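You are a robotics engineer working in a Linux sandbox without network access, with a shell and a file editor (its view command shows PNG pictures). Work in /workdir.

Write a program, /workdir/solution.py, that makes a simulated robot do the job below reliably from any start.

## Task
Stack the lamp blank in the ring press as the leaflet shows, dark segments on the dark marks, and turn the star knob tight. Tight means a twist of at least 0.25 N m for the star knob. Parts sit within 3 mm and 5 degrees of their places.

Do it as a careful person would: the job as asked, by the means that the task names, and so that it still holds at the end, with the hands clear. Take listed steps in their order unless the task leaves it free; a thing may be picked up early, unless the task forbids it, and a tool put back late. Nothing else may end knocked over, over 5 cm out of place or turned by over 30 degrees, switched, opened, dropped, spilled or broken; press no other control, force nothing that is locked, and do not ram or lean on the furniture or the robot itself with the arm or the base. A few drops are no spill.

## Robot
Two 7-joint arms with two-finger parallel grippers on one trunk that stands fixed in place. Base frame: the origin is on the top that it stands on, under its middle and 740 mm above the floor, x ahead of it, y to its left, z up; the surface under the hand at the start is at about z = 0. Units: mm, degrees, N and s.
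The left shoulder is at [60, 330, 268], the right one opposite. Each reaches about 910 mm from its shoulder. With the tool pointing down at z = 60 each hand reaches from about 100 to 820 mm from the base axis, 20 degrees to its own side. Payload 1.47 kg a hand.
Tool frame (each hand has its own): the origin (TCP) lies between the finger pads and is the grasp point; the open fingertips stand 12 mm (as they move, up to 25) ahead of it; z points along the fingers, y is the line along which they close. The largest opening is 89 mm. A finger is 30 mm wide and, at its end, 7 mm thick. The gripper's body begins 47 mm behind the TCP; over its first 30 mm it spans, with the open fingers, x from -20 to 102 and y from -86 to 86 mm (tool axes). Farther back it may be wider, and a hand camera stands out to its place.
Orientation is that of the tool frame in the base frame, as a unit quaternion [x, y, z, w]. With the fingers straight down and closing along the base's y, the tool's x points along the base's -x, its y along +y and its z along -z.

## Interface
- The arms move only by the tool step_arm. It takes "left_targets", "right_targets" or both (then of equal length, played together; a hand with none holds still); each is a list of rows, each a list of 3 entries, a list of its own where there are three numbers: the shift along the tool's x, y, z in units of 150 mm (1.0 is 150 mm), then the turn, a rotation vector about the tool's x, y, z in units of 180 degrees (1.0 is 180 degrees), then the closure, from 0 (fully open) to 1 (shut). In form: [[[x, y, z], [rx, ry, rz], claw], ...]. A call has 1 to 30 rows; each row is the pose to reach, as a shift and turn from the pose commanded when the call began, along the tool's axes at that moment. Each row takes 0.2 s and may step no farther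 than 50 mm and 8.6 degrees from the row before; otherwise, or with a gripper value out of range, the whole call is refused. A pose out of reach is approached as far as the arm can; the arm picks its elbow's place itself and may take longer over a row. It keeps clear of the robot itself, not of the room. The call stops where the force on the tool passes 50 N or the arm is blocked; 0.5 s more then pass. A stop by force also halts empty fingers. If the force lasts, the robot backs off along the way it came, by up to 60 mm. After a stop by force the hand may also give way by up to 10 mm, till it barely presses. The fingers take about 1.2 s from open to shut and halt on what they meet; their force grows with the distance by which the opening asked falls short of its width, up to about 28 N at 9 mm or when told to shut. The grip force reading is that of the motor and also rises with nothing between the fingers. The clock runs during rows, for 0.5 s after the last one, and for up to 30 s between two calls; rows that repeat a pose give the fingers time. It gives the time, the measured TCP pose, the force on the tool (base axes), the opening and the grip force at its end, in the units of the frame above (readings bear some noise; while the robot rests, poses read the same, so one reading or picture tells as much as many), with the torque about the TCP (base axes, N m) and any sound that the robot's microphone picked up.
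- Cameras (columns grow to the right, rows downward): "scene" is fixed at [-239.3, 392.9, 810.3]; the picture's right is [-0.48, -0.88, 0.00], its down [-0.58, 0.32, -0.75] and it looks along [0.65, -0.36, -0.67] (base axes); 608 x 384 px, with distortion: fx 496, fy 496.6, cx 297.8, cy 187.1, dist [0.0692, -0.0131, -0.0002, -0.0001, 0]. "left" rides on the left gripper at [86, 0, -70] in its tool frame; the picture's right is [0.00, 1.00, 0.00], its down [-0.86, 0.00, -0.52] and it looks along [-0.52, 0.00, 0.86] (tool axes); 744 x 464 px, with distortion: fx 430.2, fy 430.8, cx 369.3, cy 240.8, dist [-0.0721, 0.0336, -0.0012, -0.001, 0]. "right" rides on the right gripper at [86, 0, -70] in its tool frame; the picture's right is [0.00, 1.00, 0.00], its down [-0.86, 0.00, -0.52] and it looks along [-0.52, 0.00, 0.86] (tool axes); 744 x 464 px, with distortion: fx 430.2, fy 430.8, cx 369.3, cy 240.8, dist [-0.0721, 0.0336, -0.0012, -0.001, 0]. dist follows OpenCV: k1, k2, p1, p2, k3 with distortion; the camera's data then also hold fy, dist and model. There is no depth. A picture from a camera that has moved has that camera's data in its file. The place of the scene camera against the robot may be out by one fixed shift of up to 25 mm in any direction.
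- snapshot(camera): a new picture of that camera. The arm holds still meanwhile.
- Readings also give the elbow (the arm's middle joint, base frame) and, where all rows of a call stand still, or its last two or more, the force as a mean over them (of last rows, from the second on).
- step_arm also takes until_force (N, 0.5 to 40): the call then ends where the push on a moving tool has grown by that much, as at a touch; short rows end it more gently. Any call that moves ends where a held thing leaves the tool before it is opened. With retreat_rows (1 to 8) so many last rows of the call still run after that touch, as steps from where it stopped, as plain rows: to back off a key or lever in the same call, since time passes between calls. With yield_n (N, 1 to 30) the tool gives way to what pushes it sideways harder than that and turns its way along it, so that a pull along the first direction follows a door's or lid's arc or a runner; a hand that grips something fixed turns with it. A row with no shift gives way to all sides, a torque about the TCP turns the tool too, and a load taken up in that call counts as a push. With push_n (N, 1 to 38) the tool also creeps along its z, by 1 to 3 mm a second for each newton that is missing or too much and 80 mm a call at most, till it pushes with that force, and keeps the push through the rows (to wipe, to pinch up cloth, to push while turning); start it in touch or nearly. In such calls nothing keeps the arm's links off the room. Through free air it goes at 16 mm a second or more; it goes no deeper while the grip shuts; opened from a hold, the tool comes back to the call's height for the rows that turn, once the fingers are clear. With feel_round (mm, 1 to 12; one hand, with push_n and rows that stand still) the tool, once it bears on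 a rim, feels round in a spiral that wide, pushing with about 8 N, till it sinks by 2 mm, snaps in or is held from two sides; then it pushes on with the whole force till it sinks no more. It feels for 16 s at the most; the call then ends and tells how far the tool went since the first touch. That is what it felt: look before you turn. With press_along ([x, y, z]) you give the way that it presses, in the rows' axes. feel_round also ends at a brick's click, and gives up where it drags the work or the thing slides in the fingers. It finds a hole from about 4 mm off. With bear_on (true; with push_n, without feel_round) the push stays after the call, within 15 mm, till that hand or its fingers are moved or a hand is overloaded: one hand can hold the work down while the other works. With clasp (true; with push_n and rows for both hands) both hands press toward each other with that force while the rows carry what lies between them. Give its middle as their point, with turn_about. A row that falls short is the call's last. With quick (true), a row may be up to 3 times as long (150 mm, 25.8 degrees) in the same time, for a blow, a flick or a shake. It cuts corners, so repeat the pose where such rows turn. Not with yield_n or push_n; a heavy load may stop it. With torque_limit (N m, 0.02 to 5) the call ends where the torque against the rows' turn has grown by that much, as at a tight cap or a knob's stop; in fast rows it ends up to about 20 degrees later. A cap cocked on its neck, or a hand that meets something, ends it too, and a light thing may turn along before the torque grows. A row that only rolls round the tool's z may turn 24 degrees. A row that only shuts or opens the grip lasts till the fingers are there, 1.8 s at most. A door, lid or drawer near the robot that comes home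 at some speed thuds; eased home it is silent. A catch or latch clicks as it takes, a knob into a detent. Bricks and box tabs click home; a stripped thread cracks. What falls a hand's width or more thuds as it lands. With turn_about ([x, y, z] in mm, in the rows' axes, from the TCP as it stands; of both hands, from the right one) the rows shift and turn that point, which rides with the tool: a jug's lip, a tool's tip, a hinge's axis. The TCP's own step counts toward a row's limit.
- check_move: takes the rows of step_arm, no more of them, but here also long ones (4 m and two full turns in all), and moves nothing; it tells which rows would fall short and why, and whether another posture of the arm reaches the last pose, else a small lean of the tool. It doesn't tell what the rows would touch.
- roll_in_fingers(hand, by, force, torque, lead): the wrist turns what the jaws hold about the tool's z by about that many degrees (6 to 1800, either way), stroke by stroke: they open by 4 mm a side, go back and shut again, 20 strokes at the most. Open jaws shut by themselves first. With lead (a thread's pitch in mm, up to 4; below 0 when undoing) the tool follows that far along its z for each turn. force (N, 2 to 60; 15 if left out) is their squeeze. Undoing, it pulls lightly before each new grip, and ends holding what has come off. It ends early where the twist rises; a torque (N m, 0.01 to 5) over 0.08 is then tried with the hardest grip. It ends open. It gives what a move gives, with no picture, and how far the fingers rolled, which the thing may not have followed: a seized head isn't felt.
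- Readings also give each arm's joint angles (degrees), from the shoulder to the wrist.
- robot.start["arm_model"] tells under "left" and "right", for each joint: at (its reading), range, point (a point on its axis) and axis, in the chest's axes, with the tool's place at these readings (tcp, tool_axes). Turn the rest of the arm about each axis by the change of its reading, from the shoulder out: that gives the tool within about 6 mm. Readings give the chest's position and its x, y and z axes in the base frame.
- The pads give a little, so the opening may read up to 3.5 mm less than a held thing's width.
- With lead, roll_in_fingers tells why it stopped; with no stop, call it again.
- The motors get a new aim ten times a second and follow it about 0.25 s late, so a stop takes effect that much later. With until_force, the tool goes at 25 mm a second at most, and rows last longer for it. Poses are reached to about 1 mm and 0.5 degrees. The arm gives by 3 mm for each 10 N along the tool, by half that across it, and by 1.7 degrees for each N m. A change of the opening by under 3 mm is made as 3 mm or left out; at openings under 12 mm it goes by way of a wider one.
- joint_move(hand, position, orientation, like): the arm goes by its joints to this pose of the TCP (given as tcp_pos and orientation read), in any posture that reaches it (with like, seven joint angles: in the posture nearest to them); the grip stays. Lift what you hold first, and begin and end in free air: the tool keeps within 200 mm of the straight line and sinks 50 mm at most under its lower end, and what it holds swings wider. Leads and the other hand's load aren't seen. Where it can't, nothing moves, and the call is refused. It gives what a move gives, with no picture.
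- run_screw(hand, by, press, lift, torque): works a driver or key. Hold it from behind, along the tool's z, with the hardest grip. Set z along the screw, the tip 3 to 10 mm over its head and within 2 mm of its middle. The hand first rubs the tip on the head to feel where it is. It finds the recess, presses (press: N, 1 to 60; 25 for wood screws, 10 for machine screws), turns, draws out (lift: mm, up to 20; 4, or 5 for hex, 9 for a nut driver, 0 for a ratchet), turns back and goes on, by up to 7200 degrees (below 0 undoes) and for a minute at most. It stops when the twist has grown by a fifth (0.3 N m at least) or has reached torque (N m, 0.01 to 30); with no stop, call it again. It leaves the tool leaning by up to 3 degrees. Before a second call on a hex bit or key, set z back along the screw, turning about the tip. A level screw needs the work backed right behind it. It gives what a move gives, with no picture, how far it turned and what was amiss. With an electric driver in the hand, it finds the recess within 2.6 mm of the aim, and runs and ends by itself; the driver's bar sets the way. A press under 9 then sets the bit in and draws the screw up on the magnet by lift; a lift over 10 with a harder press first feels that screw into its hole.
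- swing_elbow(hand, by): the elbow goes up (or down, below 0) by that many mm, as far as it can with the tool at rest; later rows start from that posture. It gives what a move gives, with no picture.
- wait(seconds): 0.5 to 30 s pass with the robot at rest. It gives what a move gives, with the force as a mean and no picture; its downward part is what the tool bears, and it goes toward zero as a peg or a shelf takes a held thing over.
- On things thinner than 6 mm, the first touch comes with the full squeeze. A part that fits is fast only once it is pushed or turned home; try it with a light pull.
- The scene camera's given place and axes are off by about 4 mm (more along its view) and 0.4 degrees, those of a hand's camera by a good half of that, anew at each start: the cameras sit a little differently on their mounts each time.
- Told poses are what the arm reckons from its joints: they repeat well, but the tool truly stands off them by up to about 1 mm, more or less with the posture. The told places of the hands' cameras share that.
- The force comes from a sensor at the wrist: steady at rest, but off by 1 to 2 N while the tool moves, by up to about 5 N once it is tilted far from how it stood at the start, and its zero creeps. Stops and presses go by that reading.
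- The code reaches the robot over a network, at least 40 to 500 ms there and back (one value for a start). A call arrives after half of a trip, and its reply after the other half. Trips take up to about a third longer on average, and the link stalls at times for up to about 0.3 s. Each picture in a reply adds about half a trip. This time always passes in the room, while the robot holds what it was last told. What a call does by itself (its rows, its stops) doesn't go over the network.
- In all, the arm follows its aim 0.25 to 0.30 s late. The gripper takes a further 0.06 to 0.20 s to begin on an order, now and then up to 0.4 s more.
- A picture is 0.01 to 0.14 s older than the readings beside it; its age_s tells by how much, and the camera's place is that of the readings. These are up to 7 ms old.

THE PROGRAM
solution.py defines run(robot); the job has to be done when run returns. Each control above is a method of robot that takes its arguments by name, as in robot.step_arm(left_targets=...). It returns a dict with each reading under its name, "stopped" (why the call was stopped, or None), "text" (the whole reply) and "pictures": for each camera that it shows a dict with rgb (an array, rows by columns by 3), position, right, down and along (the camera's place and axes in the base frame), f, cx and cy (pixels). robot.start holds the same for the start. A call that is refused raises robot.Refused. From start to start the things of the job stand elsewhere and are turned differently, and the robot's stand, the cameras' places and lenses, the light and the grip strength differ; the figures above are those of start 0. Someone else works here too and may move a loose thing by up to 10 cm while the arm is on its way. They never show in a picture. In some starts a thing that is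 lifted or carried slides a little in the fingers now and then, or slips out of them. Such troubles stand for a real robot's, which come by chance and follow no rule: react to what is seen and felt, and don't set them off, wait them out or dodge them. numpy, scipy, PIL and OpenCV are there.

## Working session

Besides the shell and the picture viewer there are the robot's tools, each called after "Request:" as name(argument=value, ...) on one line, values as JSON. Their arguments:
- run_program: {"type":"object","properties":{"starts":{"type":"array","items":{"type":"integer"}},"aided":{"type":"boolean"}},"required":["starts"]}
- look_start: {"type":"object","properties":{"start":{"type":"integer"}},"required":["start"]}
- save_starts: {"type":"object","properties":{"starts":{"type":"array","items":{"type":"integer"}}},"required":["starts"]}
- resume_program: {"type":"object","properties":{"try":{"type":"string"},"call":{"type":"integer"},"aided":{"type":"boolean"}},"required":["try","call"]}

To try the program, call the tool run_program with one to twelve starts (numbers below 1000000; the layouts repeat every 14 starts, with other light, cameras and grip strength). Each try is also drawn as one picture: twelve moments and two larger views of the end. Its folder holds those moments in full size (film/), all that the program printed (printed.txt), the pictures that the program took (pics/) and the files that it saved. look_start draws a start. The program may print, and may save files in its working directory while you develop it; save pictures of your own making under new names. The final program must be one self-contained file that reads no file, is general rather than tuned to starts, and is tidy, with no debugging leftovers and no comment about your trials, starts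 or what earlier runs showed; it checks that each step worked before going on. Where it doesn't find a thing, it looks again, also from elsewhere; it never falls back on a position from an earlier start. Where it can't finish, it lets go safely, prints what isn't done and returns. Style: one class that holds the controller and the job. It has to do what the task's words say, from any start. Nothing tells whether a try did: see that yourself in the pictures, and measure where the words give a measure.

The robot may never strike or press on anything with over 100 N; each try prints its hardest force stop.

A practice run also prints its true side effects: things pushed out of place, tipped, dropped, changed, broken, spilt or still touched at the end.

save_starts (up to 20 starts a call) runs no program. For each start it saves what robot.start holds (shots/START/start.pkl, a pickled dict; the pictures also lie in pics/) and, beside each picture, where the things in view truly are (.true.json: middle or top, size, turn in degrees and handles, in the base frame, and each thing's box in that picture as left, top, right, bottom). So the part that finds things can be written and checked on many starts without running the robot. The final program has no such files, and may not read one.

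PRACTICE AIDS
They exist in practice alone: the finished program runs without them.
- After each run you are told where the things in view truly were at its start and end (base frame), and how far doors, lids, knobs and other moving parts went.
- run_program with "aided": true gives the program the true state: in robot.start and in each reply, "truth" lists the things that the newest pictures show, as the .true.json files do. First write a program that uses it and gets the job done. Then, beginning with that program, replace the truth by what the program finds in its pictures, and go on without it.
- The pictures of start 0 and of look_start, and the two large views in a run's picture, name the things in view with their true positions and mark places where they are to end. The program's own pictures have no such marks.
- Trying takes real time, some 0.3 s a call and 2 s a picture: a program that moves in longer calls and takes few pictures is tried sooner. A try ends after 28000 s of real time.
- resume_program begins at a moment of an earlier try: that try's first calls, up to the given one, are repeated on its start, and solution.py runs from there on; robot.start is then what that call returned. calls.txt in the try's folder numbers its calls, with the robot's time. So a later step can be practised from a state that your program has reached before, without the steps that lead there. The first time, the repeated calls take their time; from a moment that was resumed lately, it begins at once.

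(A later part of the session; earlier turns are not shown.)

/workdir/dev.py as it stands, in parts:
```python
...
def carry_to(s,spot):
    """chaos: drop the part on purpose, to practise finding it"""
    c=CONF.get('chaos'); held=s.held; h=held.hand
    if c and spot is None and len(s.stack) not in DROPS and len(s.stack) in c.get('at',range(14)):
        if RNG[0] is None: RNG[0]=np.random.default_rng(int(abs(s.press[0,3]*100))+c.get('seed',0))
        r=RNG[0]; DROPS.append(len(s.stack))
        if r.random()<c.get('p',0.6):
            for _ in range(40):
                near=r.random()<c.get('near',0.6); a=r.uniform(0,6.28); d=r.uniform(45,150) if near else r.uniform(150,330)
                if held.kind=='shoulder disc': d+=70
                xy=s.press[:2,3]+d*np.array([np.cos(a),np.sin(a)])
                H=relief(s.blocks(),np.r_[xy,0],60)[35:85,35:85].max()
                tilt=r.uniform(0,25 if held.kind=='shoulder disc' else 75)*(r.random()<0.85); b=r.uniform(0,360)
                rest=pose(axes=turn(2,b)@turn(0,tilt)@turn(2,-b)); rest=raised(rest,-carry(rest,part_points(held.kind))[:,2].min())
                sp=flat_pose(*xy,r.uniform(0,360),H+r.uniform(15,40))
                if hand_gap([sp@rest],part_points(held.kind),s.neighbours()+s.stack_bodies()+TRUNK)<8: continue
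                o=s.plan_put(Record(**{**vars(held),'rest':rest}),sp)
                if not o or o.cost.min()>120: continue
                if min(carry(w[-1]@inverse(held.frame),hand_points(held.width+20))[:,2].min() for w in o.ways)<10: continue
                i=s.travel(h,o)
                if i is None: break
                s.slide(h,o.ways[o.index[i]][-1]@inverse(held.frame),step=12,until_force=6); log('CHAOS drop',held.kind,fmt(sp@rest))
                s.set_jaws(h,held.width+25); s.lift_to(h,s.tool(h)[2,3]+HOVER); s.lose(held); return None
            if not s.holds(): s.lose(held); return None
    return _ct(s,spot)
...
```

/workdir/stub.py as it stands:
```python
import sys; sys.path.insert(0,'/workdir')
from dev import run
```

```bash
cd /workdir && python3 - <<'EOF'
s=open('dev.py').read()
s=s.replace("d=r.uniform(45,150) if near","d=r.uniform(*c.get('d',(45,150))) if near")
open('dev.py','w').write(s)
EOF
echo '{"chaos":{"p":0.5,"at":[1,2,3,4,5,6,7],"near":1.0,"d":[35,105]},"stuck":12,"stop":9}' > conf.json; cp stub.py solution.py
cat ev.py; cat lg.sh
```

```text
"""notable events in logs: python3 ev.py 024 [024_start2 ...]"""
import sys,glob,re,numpy as np
for pat in sys.argv[1:]:
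  for d in sorted(glob.glob(f'/workdir/runs/{pat}*' if '_' not in pat else f'/workdir/runs/{pat}')):
    out=[]; st='-'; n=0
    for l in open(d+'/log.txt'):
        m=re.match(r'=== state (\d+) stack (\d+)',l)
        if m: st=m[2]
        m=re.match(r'  #(\d+)',l)
        if m: n=m[1]
        e=None
        if l.startswith('search'): e='search'
        elif 'feel_round' in l: e='feel'+(re.search(r'touch: (\[.*?\])',l)[1].replace(' ','') if 'touch: ' in l else '')
        elif re.match(r' (pick|seat_segment|thread_on|screw_on|leave_seated|tighten).*-> False',l): e=l.split('[')[0].split()[0]+'-FAIL'
        elif 'TRAVEL FAILED' in l: e='travel-FAIL'
        elif 'REFUSED' in l: e='refused'
        elif l.startswith(' forget'): e='forget:'+l[8:].split('(')[0]
        elif l.startswith('   NEAR'): e='near'+l.split()[1]+l.split()[2]
        elif 'leant' in l or 'blocked' in l: e='LEANT:'+l[l.index(' g'):][7:90].strip()
        elif 'sound' in l or 'thud' in l or 'left the' in l: e='SOUND:'+l[l.index(' g'):][7:110].strip()
        elif l.startswith(' fit_hold change'):
            if 'None' in l: e='hold?'
            else:
                v=np.array(l[l.index('[')+1:l.index(']')].split(),float)
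                if np.linalg.norm(v[:3])>3 or abs(v[4])>1: e='slid(%.0f,%.0f,%.0fdeg)'%(v[0],v[2],v[4])
        elif l.startswith('pick') and 'spotNone' not in l: e='fetch'
        elif l.startswith('  upd') and float(re.search(r' by ([\d.]+)',l)[1])>8: e='moved%s:%s'%(re.search(r' by ([\d.]+)',l)[1],l[6:].split('(')[0])
        elif l.startswith(' plan_transfer') and '-> None' in l: e='NOPLAN'
        elif l.startswith('CHAOS'): e='DROP'
        elif l.startswith(' examine'): e='ex:'+l[l.index('->')+3:].strip().replace(' segment','').replace(' ring','')
        elif l.startswith('Traceback'): e='CRASH'
        elif l.startswith('END'): e=l.strip()
        if e and not (out and out[-1].split(' ',1)[1][:4]==e[:4]=='near'): out.append(f's{st}#{n} {e}')
    print(d.split('/')[-1],'; '.join(out)[:1800])
# usage: lg.sh RUN from to [width]
awk -v a=$2 -v b=$3 '{ if (match($0,/^  #[0-9]+/)) n=substr($0,4,RLENGTH-3)+0; if (n>=a && n<=b) print }' runs/$1/log.txt | sed -e "s/ M\[[^]]*\]//" -e "s/the force on the tool changed by as much as was asked/force/" -e "s/'until_force': /uf/" -e "s/ t0.0)/)/g" -e "s/ (\(left\|right\) hand)//" -e "s/plan_transfer\[.*\]\] ->/plan ->/" | cut -c1-${4:-170}
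```

Request:
run_program(starts=[250,251,252,253,254,256,257,258,260,262], aided=true)

```text
start 250: the program ran to its end; ended at 825 s after 402 calls; force stops 0; side effects: none; picture: runs/053_start250/film.png
truly, at the start (base frame, mm): dark segment middle [406.0, -228.0, 13.0], turned 120.0 degrees; pale segment middle [606.0, -12.0, 13.0], turned -95.0 degrees; dark segment middle [158.0, -143.0, 13.0], turned 60.0 degrees; pale segment middle [486.0, 147.0, 13.0], turned 44.0 degrees; dark segment middle [260.0, -81.0, 13.0], turned 113.0 degrees; pale segment middle [594.0, 85.0, 13.0], turned -46.0 degrees; dark segment middle [75.0, -100.0, 13.0], turned 179.0 degrees; pale segment middle [802.0, -96.0, 13.0], turned 170.0 degrees; shoulder disc middle [205.0, 119.0, 18.0], turned 17.0 degrees; large neck ring middle [681.0, 28.0, 10.0], turned 106.0 degrees; middle neck ring middle [385.0, 149.0, 10.0], turned -69.0 degrees; small neck ring middle [637.0, -122.0, 10.0], turned -164.0 degrees; thick washer middle [589.0, 172.0, 5.0], turned -96.0 degrees; star knob middle [249.0, -227.0, 15.0], turned -160.0 degrees; leaflet middle [566.0, 322.0, 133.0], turned 5.0 degrees
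truly, at the end (base frame, mm): dark segment middle [380.0, -56.0, 31.0], turned -90.0 degrees; pale segment middle [422.0, -61.0, 40.0], turned -72.0 degrees; dark segment middle [501.0, -54.0, 31.0], turned 90.0 degrees; pale segment middle [397.0, -98.0, 31.0], turned -45.0 degrees; dark segment middle [440.0, 5.0, 31.0], turned 180.0 degrees; pale segment middle [397.0, -12.0, 31.0], turned -135.0 degrees; dark segment middle [442.0, -114.0, 31.0], turned 0.0 degrees; pale segment middle [482.0, -12.0, 31.0], turned -46.0 degrees; shoulder disc middle [205.0, 119.0, 18.0], turned 17.0 degrees; large neck ring middle [681.0, 28.0, 10.0], turned 106.0 degrees; middle neck ring middle [385.0, 149.0, 10.0], turned -69.0 degrees; small neck ring middle [637.0, -122.0, 10.0], turned -164.0 degrees; thick washer middle [589.0, 172.0, 5.0], turned -96.0 degrees; star knob middle [249.0, -227.0, 15.0], turned -160.0 degrees
stack 7 real 970

start 251: the program ran to its end; ended at 892 s after 487 calls; force stops 0; side effects: none; picture: runs/053_start251/film.png
truly, at the start (base frame, mm): dark segment middle [656.0, 79.0, 13.0], turned 160.0 degrees; pale segment middle [192.0, -129.0, 13.0], turned -95.0 degrees; dark segment middle [796.0, 254.0, 13.0], turned -111.0 degrees; pale segment middle [485.0, 246.0, 13.0], turned 11.0 degrees; dark segment middle [787.0, 157.0, 13.0], turned 99.0 degrees; pale segment middle [90.0, -124.0, 13.0], turned 98.0 degrees; dark segment middle [651.0, 302.0, 13.0], turned -53.0 degrees; pale segment middle [248.0, 281.0, 13.0], turned -65.0 degrees; shoulder disc middle [650.0, -91.0, 18.0], turned 180.0 degrees; large neck ring middle [355.0, -119.0, 10.0], turned 1.0 degrees; middle neck ring middle [249.0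, -54.0, 10.0], turned 176.0 degrees; small neck ring middle [246.0, 156.0, 10.0], turned -75.0 degrees; thick washer middle [204.0, 89.0, 5.0], turned 165.0 degrees; star knob middle [807.0, 66.0, 15.0], turned -105.0 degrees; leaflet middle [402.0, -308.0, 133.0], turned -179.0 degrees
truly, at the end (base frame, mm): dark segment middle [460.0, 115.0, 31.0], turned 180.0 degrees; pale segment middle [418.0, 13.0, 31.0], turned -45.0 degrees; dark segment middle [460.0, -5.0, 31.0], turned 0.0 degrees; pale segment middle [503.0, 12.0, 31.0], turned 45.0 degrees; dark segment middle [520.0, 55.0, 31.0], turned -90.0 degrees; pale segment middle [503.0, 98.0, 31.0], turned 135.0 degrees; dark segment middle [399.0, 55.0, 31.0], turned -90.0 degrees; pale segment middle [418.0, 98.0, 31.0], turned -135.0 degrees; shoulder disc middle [459.0, 54.0, 62.0], turned 163.0 degrees; large neck ring middle [355.0, -119.0, 10.0], turned 1.0 degrees; middle neck ring middle [249.0, -54.0, 10.0], turned 176.0 degrees; thick washer middle [204.0, 89.0, 5.0], turned 165.0 degrees; star knob middle [807.0, 66.0, 15.0], turned -105.0 degrees; leaflet middle [402.0, -308.0, 133.0], turned -179.0 degrees
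stack 9 real 908

start 252: the program ran to its end; ended at 887 s after 449 calls; force stops 0; side effects: none; picture: runs/053_start252/film.png
truly, at the start (base frame, mm): dark segment middle [429.0, 258.0, 13.0], turned -126.0 degrees; pale segment middle [274.0, 136.0, 13.0], turned 121.0 degrees; dark segment middle [799.0, 140.0, 13.0], turned -124.0 degrees; pale segment middle [174.0, 127.0, 13.0], turned -20.0 degrees; dark segment middle [580.0, 212.0, 13.0], turned 163.0 degrees; pale segment middle [204.0, -31.0, 13.0], turned -32.0 degrees; dark segment middle [847.0, 50.0, 13.0], turned -74.0 degrees; pale segment middle [111.0, -38.0, 13.0], turned -82.0 degrees; shoulder disc middle [640.0, -116.0, 18.0], turned 172.0 degrees; large neck ring middle [481.0, -123.0, 10.0], turned 152.0 degrees; middle neck ring middle [338.0, -114.0, 10.0], turned -173.0 degrees; small neck ring middle [201.0, -125.0, 10.0], turned -23.0 degrees; thick washer middle [121.0, -151.0, 5.0], turned -119.0 degrees; star knob middle [707.0, 82.0, 15.0], turned -15.0 degrees; leaflet middle [420.0, -339.0, 133.0], turned 174.0 degrees
truly, at the end (base frame, mm): dark segment middle [460.0, 115.0, 31.0], turned -180.0 degrees; pale segment middle [502.0, 13.0, 31.0], turned -135.0 degrees; dark segment middle [399.0, 55.0, 31.0], turned -90.0 degrees; pale segment middle [502.0, 98.0, 31.0], turned 135.0 degrees; dark segment middle [520.0, 55.0, 31.0], turned 90.0 degrees; pale segment middle [418.0, 13.0, 31.0], turned 135.0 degrees; dark segment middle [460.0, -5.0, 31.0], turned 0.0 degrees; pale segment middle [418.0, 97.0, 31.0], turned -135.0 degrees; shoulder disc middle [460.0, 54.0, 62.0], turned -126.0 degrees; large neck ring middle [481.0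, -123.0, 10.0], turned 152.0 degrees; middle neck ring middle [338.0, -114.0, 10.0], turned -173.0 degrees; small neck ring middle [201.0, -125.0, 10.0], turned -23.0 degrees; thick washer middle [121.0, -151.0, 5.0], turned -119.0 degrees; star knob middle [707.0, 82.0, 15.0], turned -15.0 degrees; leaflet middle [420.0, -339.0, 133.0], turned 174.0 degrees
stack 9 real 898

start 253: the program ran to its end; ended at 1256 s after 698 calls; force stops 0; side effects: none; picture: runs/053_start253/film.png
truly, at the start (base frame, mm): dark segment middle [213.0, -369.0, 13.0], turned -159.0 degrees; pale segment middle [40.0, -450.0, 13.0], turned -45.0 degrees; dark segment middle [200.0, 58.0, 13.0], turned -143.0 degrees; pale segment middle [332.0, -221.0, 13.0], turned 87.0 degrees; dark segment middle [31.0, 140.0, 13.0], turned 45.0 degrees; pale segment middle [254.0, -578.0, 13.0], turned -174.0 degrees; dark segment middle [75.0, 220.0, 13.0], turned -139.0 degrees; pale segment middle [16.0, -622.0, 13.0], turned -16.0 degrees; shoulder disc middle [399.0, 142.0, 18.0], turned 142.0 degrees; large neck ring middle [324.0, -332.0, 10.0], turned 177.0 degrees; middle neck ring middle [142.0, -457.0, 10.0], turned 176.0 degrees; small neck ring middle [177.0, -542.0, 10.0], turned 127.0 degrees; thick washer middle [287.0, -453.0, 5.0], turned 175.0 degrees; star knob middle [217.0, 257.0, 15.0], turned 67.0 degrees
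truly, at the end (base frame, mm): dark segment middle [135.0, -189.0, 31.0], turned -90.0 degrees; pale segment middle [237.0, -233.0, 31.0], turned 45.0 degrees; dark segment middle [195.0, -250.0, 31.0], turned 180.0 degrees; shoulder disc middle [195.0, -190.0, 62.0], turned -51.0 degrees; large neck ring middle [324.0, -332.0, 10.0], turned 177.0 degrees; middle neck ring middle [142.0, -457.0, 10.0], turned 176.0 degrees; small neck ring middle [177.0, -542.0, 10.0], turned 127.0 degrees; thick washer middle [287.0, -453.0, 5.0], turned 175.0 degrees; star knob middle [217.0, 257.0, 15.0], turned 67.0 degrees; leaflet middle [543.0, -403.0, 133.0], turned -110.0 degrees
stack 9 real 1284

start 254: the program ran to its end; ended at 1358 s after 689 calls; force stops 0; side effects: none; picture: runs/053_start254/film.png
truly, at the start (base frame, mm): dark segment middle [200.0, 302.0, 13.0], turned 84.0 degrees; pale segment middle [92.0, -38.0, 13.0], turned -10.0 degrees; dark segment middle [417.0, 12.0, 13.0], turned 81.0 degrees; pale segment middle [254.0, -121.0, 13.0], turned 141.0 degrees; dark segment middle [479.0, 394.0, 13.0], turned 21.0 degrees; pale segment middle [-97.0, -255.0, 13.0], turned 63.0 degrees; dark segment middle [595.0, 315.0, 13.0], turned -101.0 degrees; pale segment middle [-187.0, -45.0, 13.0], turned -159.0 degrees; shoulder disc middle [482.0, 175.0, 18.0], turned -36.0 degrees; large neck ring middle [55.0, -137.0, 10.0], turned 123.0 degrees; middle neck ring middle [293.0, -36.0, 10.0], turned 37.0 degrees; small neck ring middle [83.0, 178.0, 10.0], turned 54.0 degrees; thick washer middle [324.0, -109.0, 5.0], turned 69.0 degrees; leaflet middle [499.0, -210.0, 133.0], turned -141.0 degrees
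truly, at the end (base frame, mm): dark segment middle [174.0, 39.0, 31.0], turned -46.0 degrees; pale segment middle [217.0, 21.0, 31.0], turned 0.0 degrees; dark segment middle [259.0, 39.0, 31.0], turned 45.0 degrees; pale segment middle [275.0, 82.0, 31.0], turned 90.0 degrees; dark segment middle [173.0, 124.0, 31.0], turned -135.0 degrees; pale segment middle [215.0, 142.0, 31.0], turned 180.0 degrees; dark segment middle [257.0, 124.0, 31.0], turned 135.0 degrees; pale segment middle [155.0, 81.0, 31.0], turned -90.0 degrees; shoulder disc middle [216.0, 82.0, 62.0], turned 58.0 degrees; large neck ring middle [55.0, -137.0, 10.0], turned 123.0 degrees; middle neck ring middle [313.0, -57.0, 10.0], turned 11.0 degrees; small neck ring middle [83.0, 178.0, 10.0], turned 54.0 degrees; thick washer middle [324.0, -109.0, 5.0], turned 69.0 degrees; star knob middle [253.0, 498.0, 15.0], turned 143.0 degrees; leaflet middle [499.0, -210.0, 133.0], turned -141.0 degrees
stack 9 real 1487

start 256: the program ran to its end; ended at 598 s after 351 calls; force stops 0; side effects: none; picture: runs/053_start256/film.png
truly, at the start (base frame, mm): dark segment middle [618.0, 168.0, 13.0], turned -86.0 degrees; pale segment middle [150.0, 243.0, 13.0], turned 84.0 degrees; dark segment middle [388.0, 239.0, 13.0], turned -23.0 degrees; pale segment middle [492.0, -110.0, 13.0], turned 176.0 degrees; dark segment middle [796.0, 225.0, 13.0], turned 9.0 degrees; pale segment middle [184.0, 168.0, 13.0], turned 153.0 degrees; dark segment middle [906.0, 132.0, 13.0], turned 37.0 degrees; pale segment middle [276.0, 108.0, 13.0], turned 48.0 degrees; shoulder disc middle [673.0, -99.0, 18.0], turned -51.0 degrees; large neck ring middle [121.0, -180.0, 10.0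], turned -101.0 degrees; middle neck ring middle [243.0, -25.0, 10.0], turned 124.0 degrees; small neck ring middle [103.0, 154.0, 10.0], turned 126.0 degrees; thick washer middle [362.0, -120.0, 5.0], turned -12.0 degrees; star knob middle [834.0, 6.0, 15.0], turned -105.0 degrees; leaflet middle [421.0, -342.0, 133.0], turned 180.0 degrees
truly, at the end (base frame, mm): dark segment middle [459.0, -5.0, 31.0], turned 0.0 degrees; pale segment middle [418.0, 97.0, 31.0], turned -135.0 degrees; dark segment middle [400.0, 55.0, 31.0], turned -90.0 degrees; pale segment middle [417.0, 13.0, 31.0], turned -45.0 degrees; dark segment middle [520.0, 54.0, 31.0], turned 90.0 degrees; pale segment middle [503.0, 97.0, 31.0], turned 134.0 degrees; dark segment middle [461.0, 115.0, 31.0], turned -179.0 degrees; pale segment middle [502.0, 12.0, 31.0], turned 45.0 degrees; shoulder disc middle [460.0, 54.0, 62.0], turned -65.0 degrees; large neck ring middle [121.0, -180.0, 10.0], turned -101.0 degrees; middle neck ring middle [243.0, -25.0, 10.0], turned 124.0 degrees; small neck ring middle [103.0, 154.0, 10.0], turned 126.0 degrees; thick washer middle [362.0, -120.0, 5.0], turned -12.0 degrees; star knob middle [834.0, 6.0, 15.0], turned -105.0 degrees; leaflet middle [421.0, -342.0, 133.0], turned 180.0 degrees
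stack 9 real 627

start 257: the program ran to its end; ended at 960 s after 471 calls; force stops 0; side effects: none; picture: runs/053_start257/film.png
truly, at the start (base frame, mm): dark segment middle [848.0, 116.0, 13.0], turned 171.0 degrees; pale segment middle [192.0, 296.0, 13.0], turned -145.0 degrees; dark segment middle [603.0, 88.0, 13.0], turned -94.0 degrees; pale segment middle [77.0, 132.0, 13.0], turned 118.0 degrees; dark segment middle [722.0, 286.0, 13.0], turned -75.0 degrees; pale segment middle [435.0, 189.0, 13.0], turned 147.0 degrees; dark segment middle [820.0, -8.0, 13.0], turned -136.0 degrees; pale segment middle [280.0, 247.0, 13.0], turned -17.0 degrees; shoulder disc middle [643.0, -77.0, 18.0], turned 173.0 degrees; large neck ring middle [156.0, -142.0, 10.0], turned 59.0 degrees; middle neck ring middle [236.0, 162.0, 10.0], turned 129.0 degrees; small neck ring middle [240.0, 13.0, 10.0], turned -81.0 degrees; thick washer middle [387.0, -144.0, 5.0], turned -17.0 degrees; star knob middle [717.0, 92.0, 15.0], turned 162.0 degrees; leaflet middle [393.0, -357.0, 133.0], turned -180.0 degrees
truly, at the end (base frame, mm): dark segment middle [470.0, 55.0, 31.0], turned -91.0 degrees; pale segment middle [368.0, 97.0, 31.0], turned -135.0 degrees; dark segment middle [350.0, 55.0, 31.0], turned -90.0 degrees; dark segment middle [411.0, -5.0, 31.0], turned 0.0 degrees; pale segment middle [452.0, 98.0, 31.0], turned 135.0 degrees; dark segment middle [410.0, 114.0, 31.0], turned 180.0 degrees; pale segment middle [453.0, 13.0, 31.0], turned -135.0 degrees; shoulder disc middle [410.0, 55.0, 62.0], turned -105.0 degrees; large neck ring middle [156.0, -142.0, 10.0], turned 59.0 degrees; middle neck ring middle [236.0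, 162.0, 10.0], turned 129.0 degrees; small neck ring middle [240.0, 13.0, 10.0], turned -81.0 degrees; thick washer middle [387.0, -144.0, 5.0], turned -17.0 degrees; star knob middle [717.0, 92.0, 15.0], turned 162.0 degrees; leaflet middle [393.0, -357.0, 133.0], turned -180.0 degrees
stack 9 real 942

start 258: the program ran to its end; ended at 830 s after 465 calls; force stops 0; side effects: none; picture: runs/053_start258/film.png
truly, at the start (base frame, mm): dark segment middle [277.0, 650.0, 13.0], turned 168.0 degrees; pale segment middle [479.0, -157.0, 13.0], turned 133.0 degrees; dark segment middle [509.0, 218.0, 13.0], turned -169.0 degrees; pale segment middle [220.0, 17.0, 13.0], turned 34.0 degrees; dark segment middle [224.0, 387.0, 13.0], turned 2.0 degrees; pale segment middle [169.0, -217.0, 13.0], turned 118.0 degrees; dark segment middle [108.0, 626.0, 13.0], turned -12.0 degrees; pale segment middle [462.0, 146.0, 13.0], turned -14.0 degrees; shoulder disc middle [435.0, 499.0, 18.0], turned 86.0 degrees; large neck ring middle [379.0, -37.0, 10.0], turned -97.0 degrees; middle neck ring middle [512.0, 61.0, 10.0], turned -42.0 degrees; small neck ring middle [217.0, -135.0, 10.0], turned 17.0 degrees; thick washer middle [307.0, -166.0, 5.0], turned 79.0 degrees; star knob middle [55.0, 510.0, 15.0], turned -169.0 degrees; leaflet middle [682.0, 167.0, 133.0], turned -90.0 degrees
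truly, at the end (base frame, mm): dark segment middle [355.0, 210.0, 31.0], turned 90.0 degrees; dark segment middle [236.0, 209.0, 31.0], turned -90.0 degrees; pale segment middle [253.0, 167.0, 31.0], turned -45.0 degrees; pale segment middle [337.0, 168.0, 31.0], turned 45.0 degrees; dark segment middle [295.0, 150.0, 31.0], turned 0.0 degrees; shoulder disc middle [294.0, 210.0, 62.0], turned -2.0 degrees; large neck ring middle [379.0, -37.0, 10.0], turned -97.0 degrees; middle neck ring middle [512.0, 61.0, 10.0], turned -42.0 degrees; small neck ring middle [217.0, -135.0, 10.0], turned 17.0 degrees; thick washer middle [307.0, -166.0, 5.0], turned 79.0 degrees; star knob middle [55.0, 510.0, 15.0], turned -169.0 degrees; leaflet middle [682.0, 167.0, 133.0], turned -90.0 degrees
stack 9 real 896

start 260: the program ran to its end; ended at 612 s after 341 calls; force stops 0; side effects: none; picture: runs/053_start260/film.png
truly, at the start (base frame, mm): pale segment middle [17.0, 187.0, 13.0], turned -88.0 degrees; dark segment middle [244.0, 604.0, 13.0], turned 92.0 degrees; pale segment middle [187.0, -40.0, 13.0], turned -178.0 degrees; dark segment middle [-72.0, 485.0, 13.0], turned 123.0 degrees; pale segment middle [112.0, -46.0, 13.0], turned 61.0 degrees; dark segment middle [374.0, 268.0, 13.0], turned -137.0 degrees; pale segment middle [223.0, -117.0, 13.0], turned -84.0 degrees; shoulder disc middle [281.0, 460.0, 18.0], turned -1.0 degrees; large neck ring middle [75.0, -159.0, 10.0], turned 163.0 degrees; middle neck ring middle [439.0, -9.0, 10.0], turned 56.0 degrees; small neck ring middle [189.0, -278.0, 10.0], turned -109.0 degrees; thick washer middle [356.0, 100.0, 5.0], turned -46.0 degrees; star knob middle [421.0, 545.0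, 15.0], turned 142.0 degrees; leaflet middle [606.0, 152.0, 133.0], turned -94.0 degrees
truly, at the end (base frame, mm): pale segment middle [152.0, 168.0, 31.0], turned -45.0 degrees; dark segment middle [195.0, 150.0, 31.0], turned 0.0 degrees; shoulder disc middle [195.0, 210.0, 62.0], turned 28.0 degrees; large neck ring middle [75.0, -159.0, 10.0], turned 163.0 degrees; middle neck ring middle [439.0, -9.0, 10.0], turned 56.0 degrees; small neck ring middle [189.0, -278.0, 10.0], turned -109.0 degrees; thick washer middle [356.0, 100.0, 5.0], turned -46.0 degrees; star knob middle [421.0, 545.0, 15.0], turned 142.0 degrees; leaflet middle [606.0, 152.0, 133.0], turned -94.0 degrees
stack 9 real 616

start 262: the program ran to its end; ended at 1412 s after 675 calls; force stops 0; side effects: none; picture: runs/053_start262/film.png
truly, at the start (base frame, mm): dark segment middle [455.0, -147.0, 13.0], turned 38.0 degrees; pale segment middle [534.0, 194.0, 13.0], turned -22.0 degrees; dark segment middle [627.0, 199.0, 13.0], turned -109.0 degrees; pale segment middle [285.0, 130.0, 13.0], turned -56.0 degrees; dark segment middle [866.0, 65.0, 13.0], turned 1.0 degrees; pale segment middle [132.0, 197.0, 13.0], turned 33.0 degrees; dark segment middle [874.0, 164.0, 13.0], turned -111.0 degrees; pale segment middle [384.0, 235.0, 13.0], turned 116.0 degrees; shoulder disc middle [678.0, -73.0, 18.0], turned -50.0 degrees; large neck ring middle [293.0, -81.0, 10.0], turned 101.0 degrees; middle neck ring middle [260.0, 35.0, 10.0], turned 111.0 degrees; small neck ring middle [187.0, 39.0, 10.0], turned 167.0 degrees; thick washer middle [92.0, 66.0, 5.0], turned 22.0 degrees; star knob middle [653.0, 109.0, 15.0], turned -133.0 degrees; leaflet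 middle [449.0, -338.0, 133.0], turned -174.0 degrees
truly, at the end (base frame, mm): dark segment middle [520.0, 55.0, 31.0], turned 90.0 degrees; pale segment middle [417.0, 97.0, 31.0], turned -135.0 degrees; dark segment middle [461.0, -6.0, 31.0], turned 0.0 degrees; pale segment middle [418.0, 13.0, 31.0], turned -45.0 degrees; dark segment middle [400.0, 55.0, 31.0], turned 90.0 degrees; pale segment middle [503.0, 13.0, 31.0], turned 45.0 degrees; dark segment middle [460.0, 115.0, 31.0], turned 180.0 degrees; pale segment middle [503.0, 97.0, 31.0], turned 135.0 degrees; shoulder disc middle [460.0, 54.0, 62.0], turned -73.0 degrees; large neck ring middle [293.0, -81.0, 10.0], turned 101.0 degrees; middle neck ring middle [260.0, 35.0, 10.0], turned 111.0 degrees; small neck ring middle [187.0, 39.0, 10.0], turned 167.0 degrees; thick washer middle [92.0, 66.0, 5.0], turned 22.0 degrees; star knob middle [653.0, 109.0, 15.0], turned -133.0 degrees; leaflet middle [449.0, -338.0, 133.0], turned -174.0 degrees
stack 9 real 1313
```

```bash
cd /workdir; python3 ev.py 053 | sed -e 's/s[0-9]*#[0-9]* fetch; //g' | cut -c1-1100
```

```text
053_start250 s1#50 travel-FAIL; s3#110 refused; s5#168 DROP; s5#171 search; s5#178 ex:pale(595.5,-190.4,0.3 y5.1 t1.0) [22s]; s6#216 DROP; s6#219 search; s6#229 ex:pale(460.6,-92.1,40.4 y-44.2 t89.0) [18s]; s7#294 DROP; s7#297 search; s7#309 ex:pale(410.0,-64.7,40.0 y107.7 t90.0) [34s]; s7#309 NOPLAN; s7#309 forget:pale segment; s7#309 search; s7#320 ex:pale(409.8,-65.3,40.2 y164.7 t90.4) [24s]; s7#320 NOPLAN; s7#320 forget:pale segment; s7#320 search; s7#337 ex:pale(409.5,-64.8,40.2 y140.9 t90.8) [24s]; s7#337 NOPLAN; s7#337 forget:pale segment; s7#337 search; s7#346 ex:pale(410.4,-65.0,40.5 y-136.6 t90.4) [23s]; s7#346 NOPLAN;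 s7#346 forget:pale segment; s7#346 search; s7#359 ex:pale(409.9,-65.0,39.9 y117.5 t90.1) [17s]; s7#359 NOPLAN; s7#359 forget:pale segment; s7#359 search; s7#367 ex:pale(410.6,-65.1,40.3 y-139.1 t90.6) [14s]; s7#367 NOPLAN; s7#367 forget:pale segment; s7#367 search; s7#374 ex:pale(410.4,-65.0,40.0 y104.0 t89.9) [18s]; s7#374 NOPLAN; s7#374 forget:pale segment; s7#374 search; s7#381 ex:pale(410.6,-65.6,40.5 y-125.3 t90.8) [14s]; s7#381 NOPLAN; s7#381 forget:pal
053_start251 s2#86 DROP; s2#89 search; s2#96 ex:dark(451.6,112.1,43.1 y-165.5 t0.5) [26s]; s2#110 refused; s3#182 DROP; s3#185 search; s3#192 ex:dark(521.7,31.7,23.0 y-26.2 t18.3) [28s]; s3#202 refused; s3#204 refused; s5#296 DROP; s5#299 search; s5#306 ex:pale(428.9,80.9,41.0 y-156.0 t48.5) [25s]; s5#326 refused; s7#400 refused; s8#482 feel; s9#487 END stack 9 real 908s
053_start252 s2#95 DROP; s2#98 search; s2#112 ex:dark(378.5,136.2,40.8 y159.8 t90.1) [33s]; s2#143 refused; s4#223 DROP; s4#226 search; s4#228 ex:pale(382.8,304.6,0.1 y83.0 t0.3) [3s]; s5#263 DROP; s5#266 search; s5#277 ex:pale(431.9,81.5,25.4 y29.8 t0.8) [21s]; s6#337 DROP; s6#340 search; s6#345 ex:pale(663.9,16.4,0.7 y130.2 t2.5) [8s]; s8#433 slid(-2,3,-0deg); s8#444 feel[0.1,-1.0,-79.8]; s9#449 END stack 9 real 898s
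053_start253 s1#57 travel-FAIL; s2#117 DROP; s2#120 search; s2#130 ex:dark(-84.6,-245.3,0.4 y-165.9 t1.0) [24s]; s5#281 DROP; s5#284 search; s5#309 ex:pale(149.0,-160.4,39.5 y34.9 t89.9) [33s]; s5#335 search; s5#347 ex:pale(435.8,-119.4,15.0 y10.1 t90.1) [17s]; s6#411 DROP; s6#414 search; s6#426 ex:pale(205.3,-195.6,38.6 y175.7 t89.9) [18s]; s6#426 NOPLAN; s6#426 forget:pale segment; s6#426 search; s6#435 ex:pale(204.9,-195.3,39.8 y112.3 t89.8) [17s]; s6#439 moved12.6:shoulder disc; s7#495 pick-FAIL; s7#495 search; s7#506 ex:pale(-2.9,-511.5,0.4 y-135.0 t1.6) [18s]; s7#525 refused; s7#544 DROP; s7#547 search; s7#554 ex:pale(380.5,-174.4,0.1 y-13.7 t0.3); s7#572 refused; s7#585 seat_segment-FAIL; s7#593 seat_segment-FAIL; s7#601 seat_segment-FAIL; s7#614 refused; s7#616 refused; s7#618 refused; s7#620 refused; s8#676 moved10.3:shoulder disc; s8#686 refused; s9#698 END stack 9 real 1284s
053_start254 s1#51 travel-FAIL; s2#77 travel-FAIL; s2#105 ex:dark(176.0,121.7,19.2 y135.7 t2.7) [10s]; s3#182 DROP; s3#185 search; s3#198 ex:dark(331.9,282.1,15.2 y-27.2 t89.9) [23s]; s4#261 DROP; s4#264 search; s4#266 moved25.2:middle ring; s4#271 ex:pale(271.1,-20.4,11.5 y-37.8 t43.1) [21s]; s4#279 slid(1,10,4deg); s4#300 SOUND:STOP stopped in row 6 (left hand): the held thing left the tool; s4#301 pick-FAIL; s4#301 search; s4#307 ex:pale(458.6,384.6,15.1 y-36.7 t89.7) [15s]; s4#310 moved11.9:shoulder disc; s4#323 search; s4#331 ex:pale(435.0,387.5,15.3 y29.8 t90.6) [20s]; s4#339 slid(-2,-1,2deg); s5#394 DROP; s5#397 search; s5#415 ex:pale(344.6,150.0,23.0 y54.3 t91.2) [25s]; s5#429 slid(-2,1,4deg); s5#452 hold?; s5#453 SOUND:TOP stopped (left hand): the held thing left the tool stopped (left hand): the held thing left the tool; s5#462 search; s5#471 ex:None [12s]; s5#471 search; s5#478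 ex:None [7s]; s5#478 search; s5#488 ex:None [12s]; s5#488 search; s5#493 forget:pale segment; s5#498 ex:None [9s]; s5#528 slid(-2,5,5deg); s5#534 forget:pale segment; s5#534 forget:pale segment; s5#
053_start256 s0#15 near-17idx182; s4#152 DROP; s4#155 search; s4#161 ex:pale(521.1,-132.3,2.0 y-112.0 t4.2); s6#222 refused; s7#261 DROP; s7#264 search; s7#278 ex:pale(417.1,86.5,34.1 y-170.5 t60.6) [27s]; s7#288 slid(-5,1,-1deg); s9#351 END stack 9 real 627s
053_start257 s0#15 near-18idx182; s0#23 SOUND:TOP stopped in row 6 (right hand): the held thing left the tool; s0#24 pick-FAIL; s0#24 search; s0#34 ex:dark(605.7,87.8,0.3 y160.8 t1.0) [12s]; s1#74 DROP; s1#77 search; s1#87 ex:dark(487.6,117.8,22.0 y-124.2 t13.5) [24s]; s2#145 DROP; s2#148 search; s2#155 ex:dark(383.9,7.2,20.7 y47.2 t16.8) [28s]; s3#210 DROP; s3#213 search; s3#227 ex:dark(424.8,-74.2,15.1 y-102.2 t90.3) [21s]; s3#230 moved12.4:star knob; s3#241 moved9.0:star knob; s4#290 refused; s4#293 refused; s4#298 DROP; s4#301 search; s4#309 ex:pale(516.4,-97.8,0.8 y-28.2 t2.2); s6#378 travel-FAIL; s8#457 slid(-1,3,-0deg); s9#471 END stack 9 real 942s
053_start258 s0#32 slid(-2,2,-0deg); s3#146 DROP; s3#149 search; s3#153 ex:dark(283.3,7.8,0.4 y-74.4 t1.0) [15s]; s4#201 DROP; s4#204 search; s4#225 ex:pale(331.7,247.2,24.8 y136.3 t0.4) [35s]; s5#305 DROP; s5#308 search; s5#329 ex:pale(99.4,198.3,15.1 y66.3 t90.1) [38s]; s9#465 END stack 9 real 896s
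053_start260 s8#320 forget:shoulder disc; s8#320 pick-FAIL; s9#341 END stack 9 real 616s
053_start262 s1#49 pick-FAIL; s1#49 search; s1#52 ex:dark(612.1,267.6,0.4 y162.8 t0.7); s1#64 DROP; s1#67 search; s1#74 ex:dark(540.8,117.9,23.3 y-36.9 t9.0) [18s]; s2#132 refused; s2#139 DROP; s2#142 search; s2#157 ex:dark(449.1,99.8,40.7 y-44.9 t96.6) [31s]; s2#184 search; s2#204 ex:dark(136.9,-91.4,15.1 y124.6 t89.6) [53s]; s2#245 SOUND:TOP stopped in row 2 (left hand): the held thing left the tool; s2#247 search; s2#261 ex:dark(453.6,104.0,23.3 y-118.2 t14.4) [23s]; s2#289 slid(-3,4,-4deg); s3#359 DROP; s3#362 search; s3#369 ex:dark(317.1,222.5,2.2 y131.0 t4.3); s4#413 feel[0.0,0.3,-6.1]; s6#451 SOUND:STOP stopped in row 5 (left hand): the held thing left the tool; s6#452 pick-FAIL; s6#452 search; s6#471 ex:pale(528.4,189.3,15.2 y92.8 t90.4) [13s]; s6#493 search; s6#512 ex:pale(137.2,-91.1,15.0 y-173.1 t89.0) [36s]; s6#547 travel-FAIL; s6#550 refused; s7#587 DROP; s7#590 search; s7#603 ex:pale(404.0,51.8,44.3 y61.6 t1.0) [15s]; s9#675 END stack 9 real 1313s
```

```bash
cd /workdir; ls; cat conf.json
```

```text
__pycache__
all9.sh
all9.txt
build.py
cam.py
carve.py
collect.py
conf.json
dev.py
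devlib.py
ds.py
e1.py
e2.py
e3.py
e4.py
e5.py
e6.py
e7.py
ed.py
ev.py
kin.py
lamp.py
lamp_safe032.py
lamp_safe050.py
lamp_safe051.py
lay.py
lg.sh
lk.py
maps.py
meas.py
o1.txt
o2.txt
ov.py
p1.py
p2.py
p3.py
pics
runs
s1.py
s2.py
s2a.py
s3.py
s4.py
s5.py
s6.py
s7.py
s8.py
s9.py
seq.py
sheet.py
shots
solution.py
src
src_bak
st
start0
stub.py
t1.py
t10.py
t11.py
t12.py
t13.py
t14.py
t15.py
t16.py
t17.py
t18.py
t19.py
t2.py
t20.py
t21.py
t22.py
t23.py
t24.py
t25.py
t26.py
t27.py
t28.py
t29.py
t3.py
t30.py
t31.py
t32.py
t33.py
t34.py
t35.py
t36.py
t37.py
t38.py
t39.py
t4.py
t40.py
t41.py
t42.py
t43.py
t44.py
t45.py
t46.py
t47.py
t48.py
t49.py
t5.py
t50.py
t51.py
t52.py
t53.py
t54.py
t55.py
t56.py
t57.py
t58.py
t59.py
t6.py
t60.py
t7.py
t8.py
t9.py
truth.py
v.py
wrap.py
{"chaos":{"p":0.5,"at":[1,2,3,4,5,6,7],"near":1.0,"d":[35,105]},"stuck":12,"stop":9}
```

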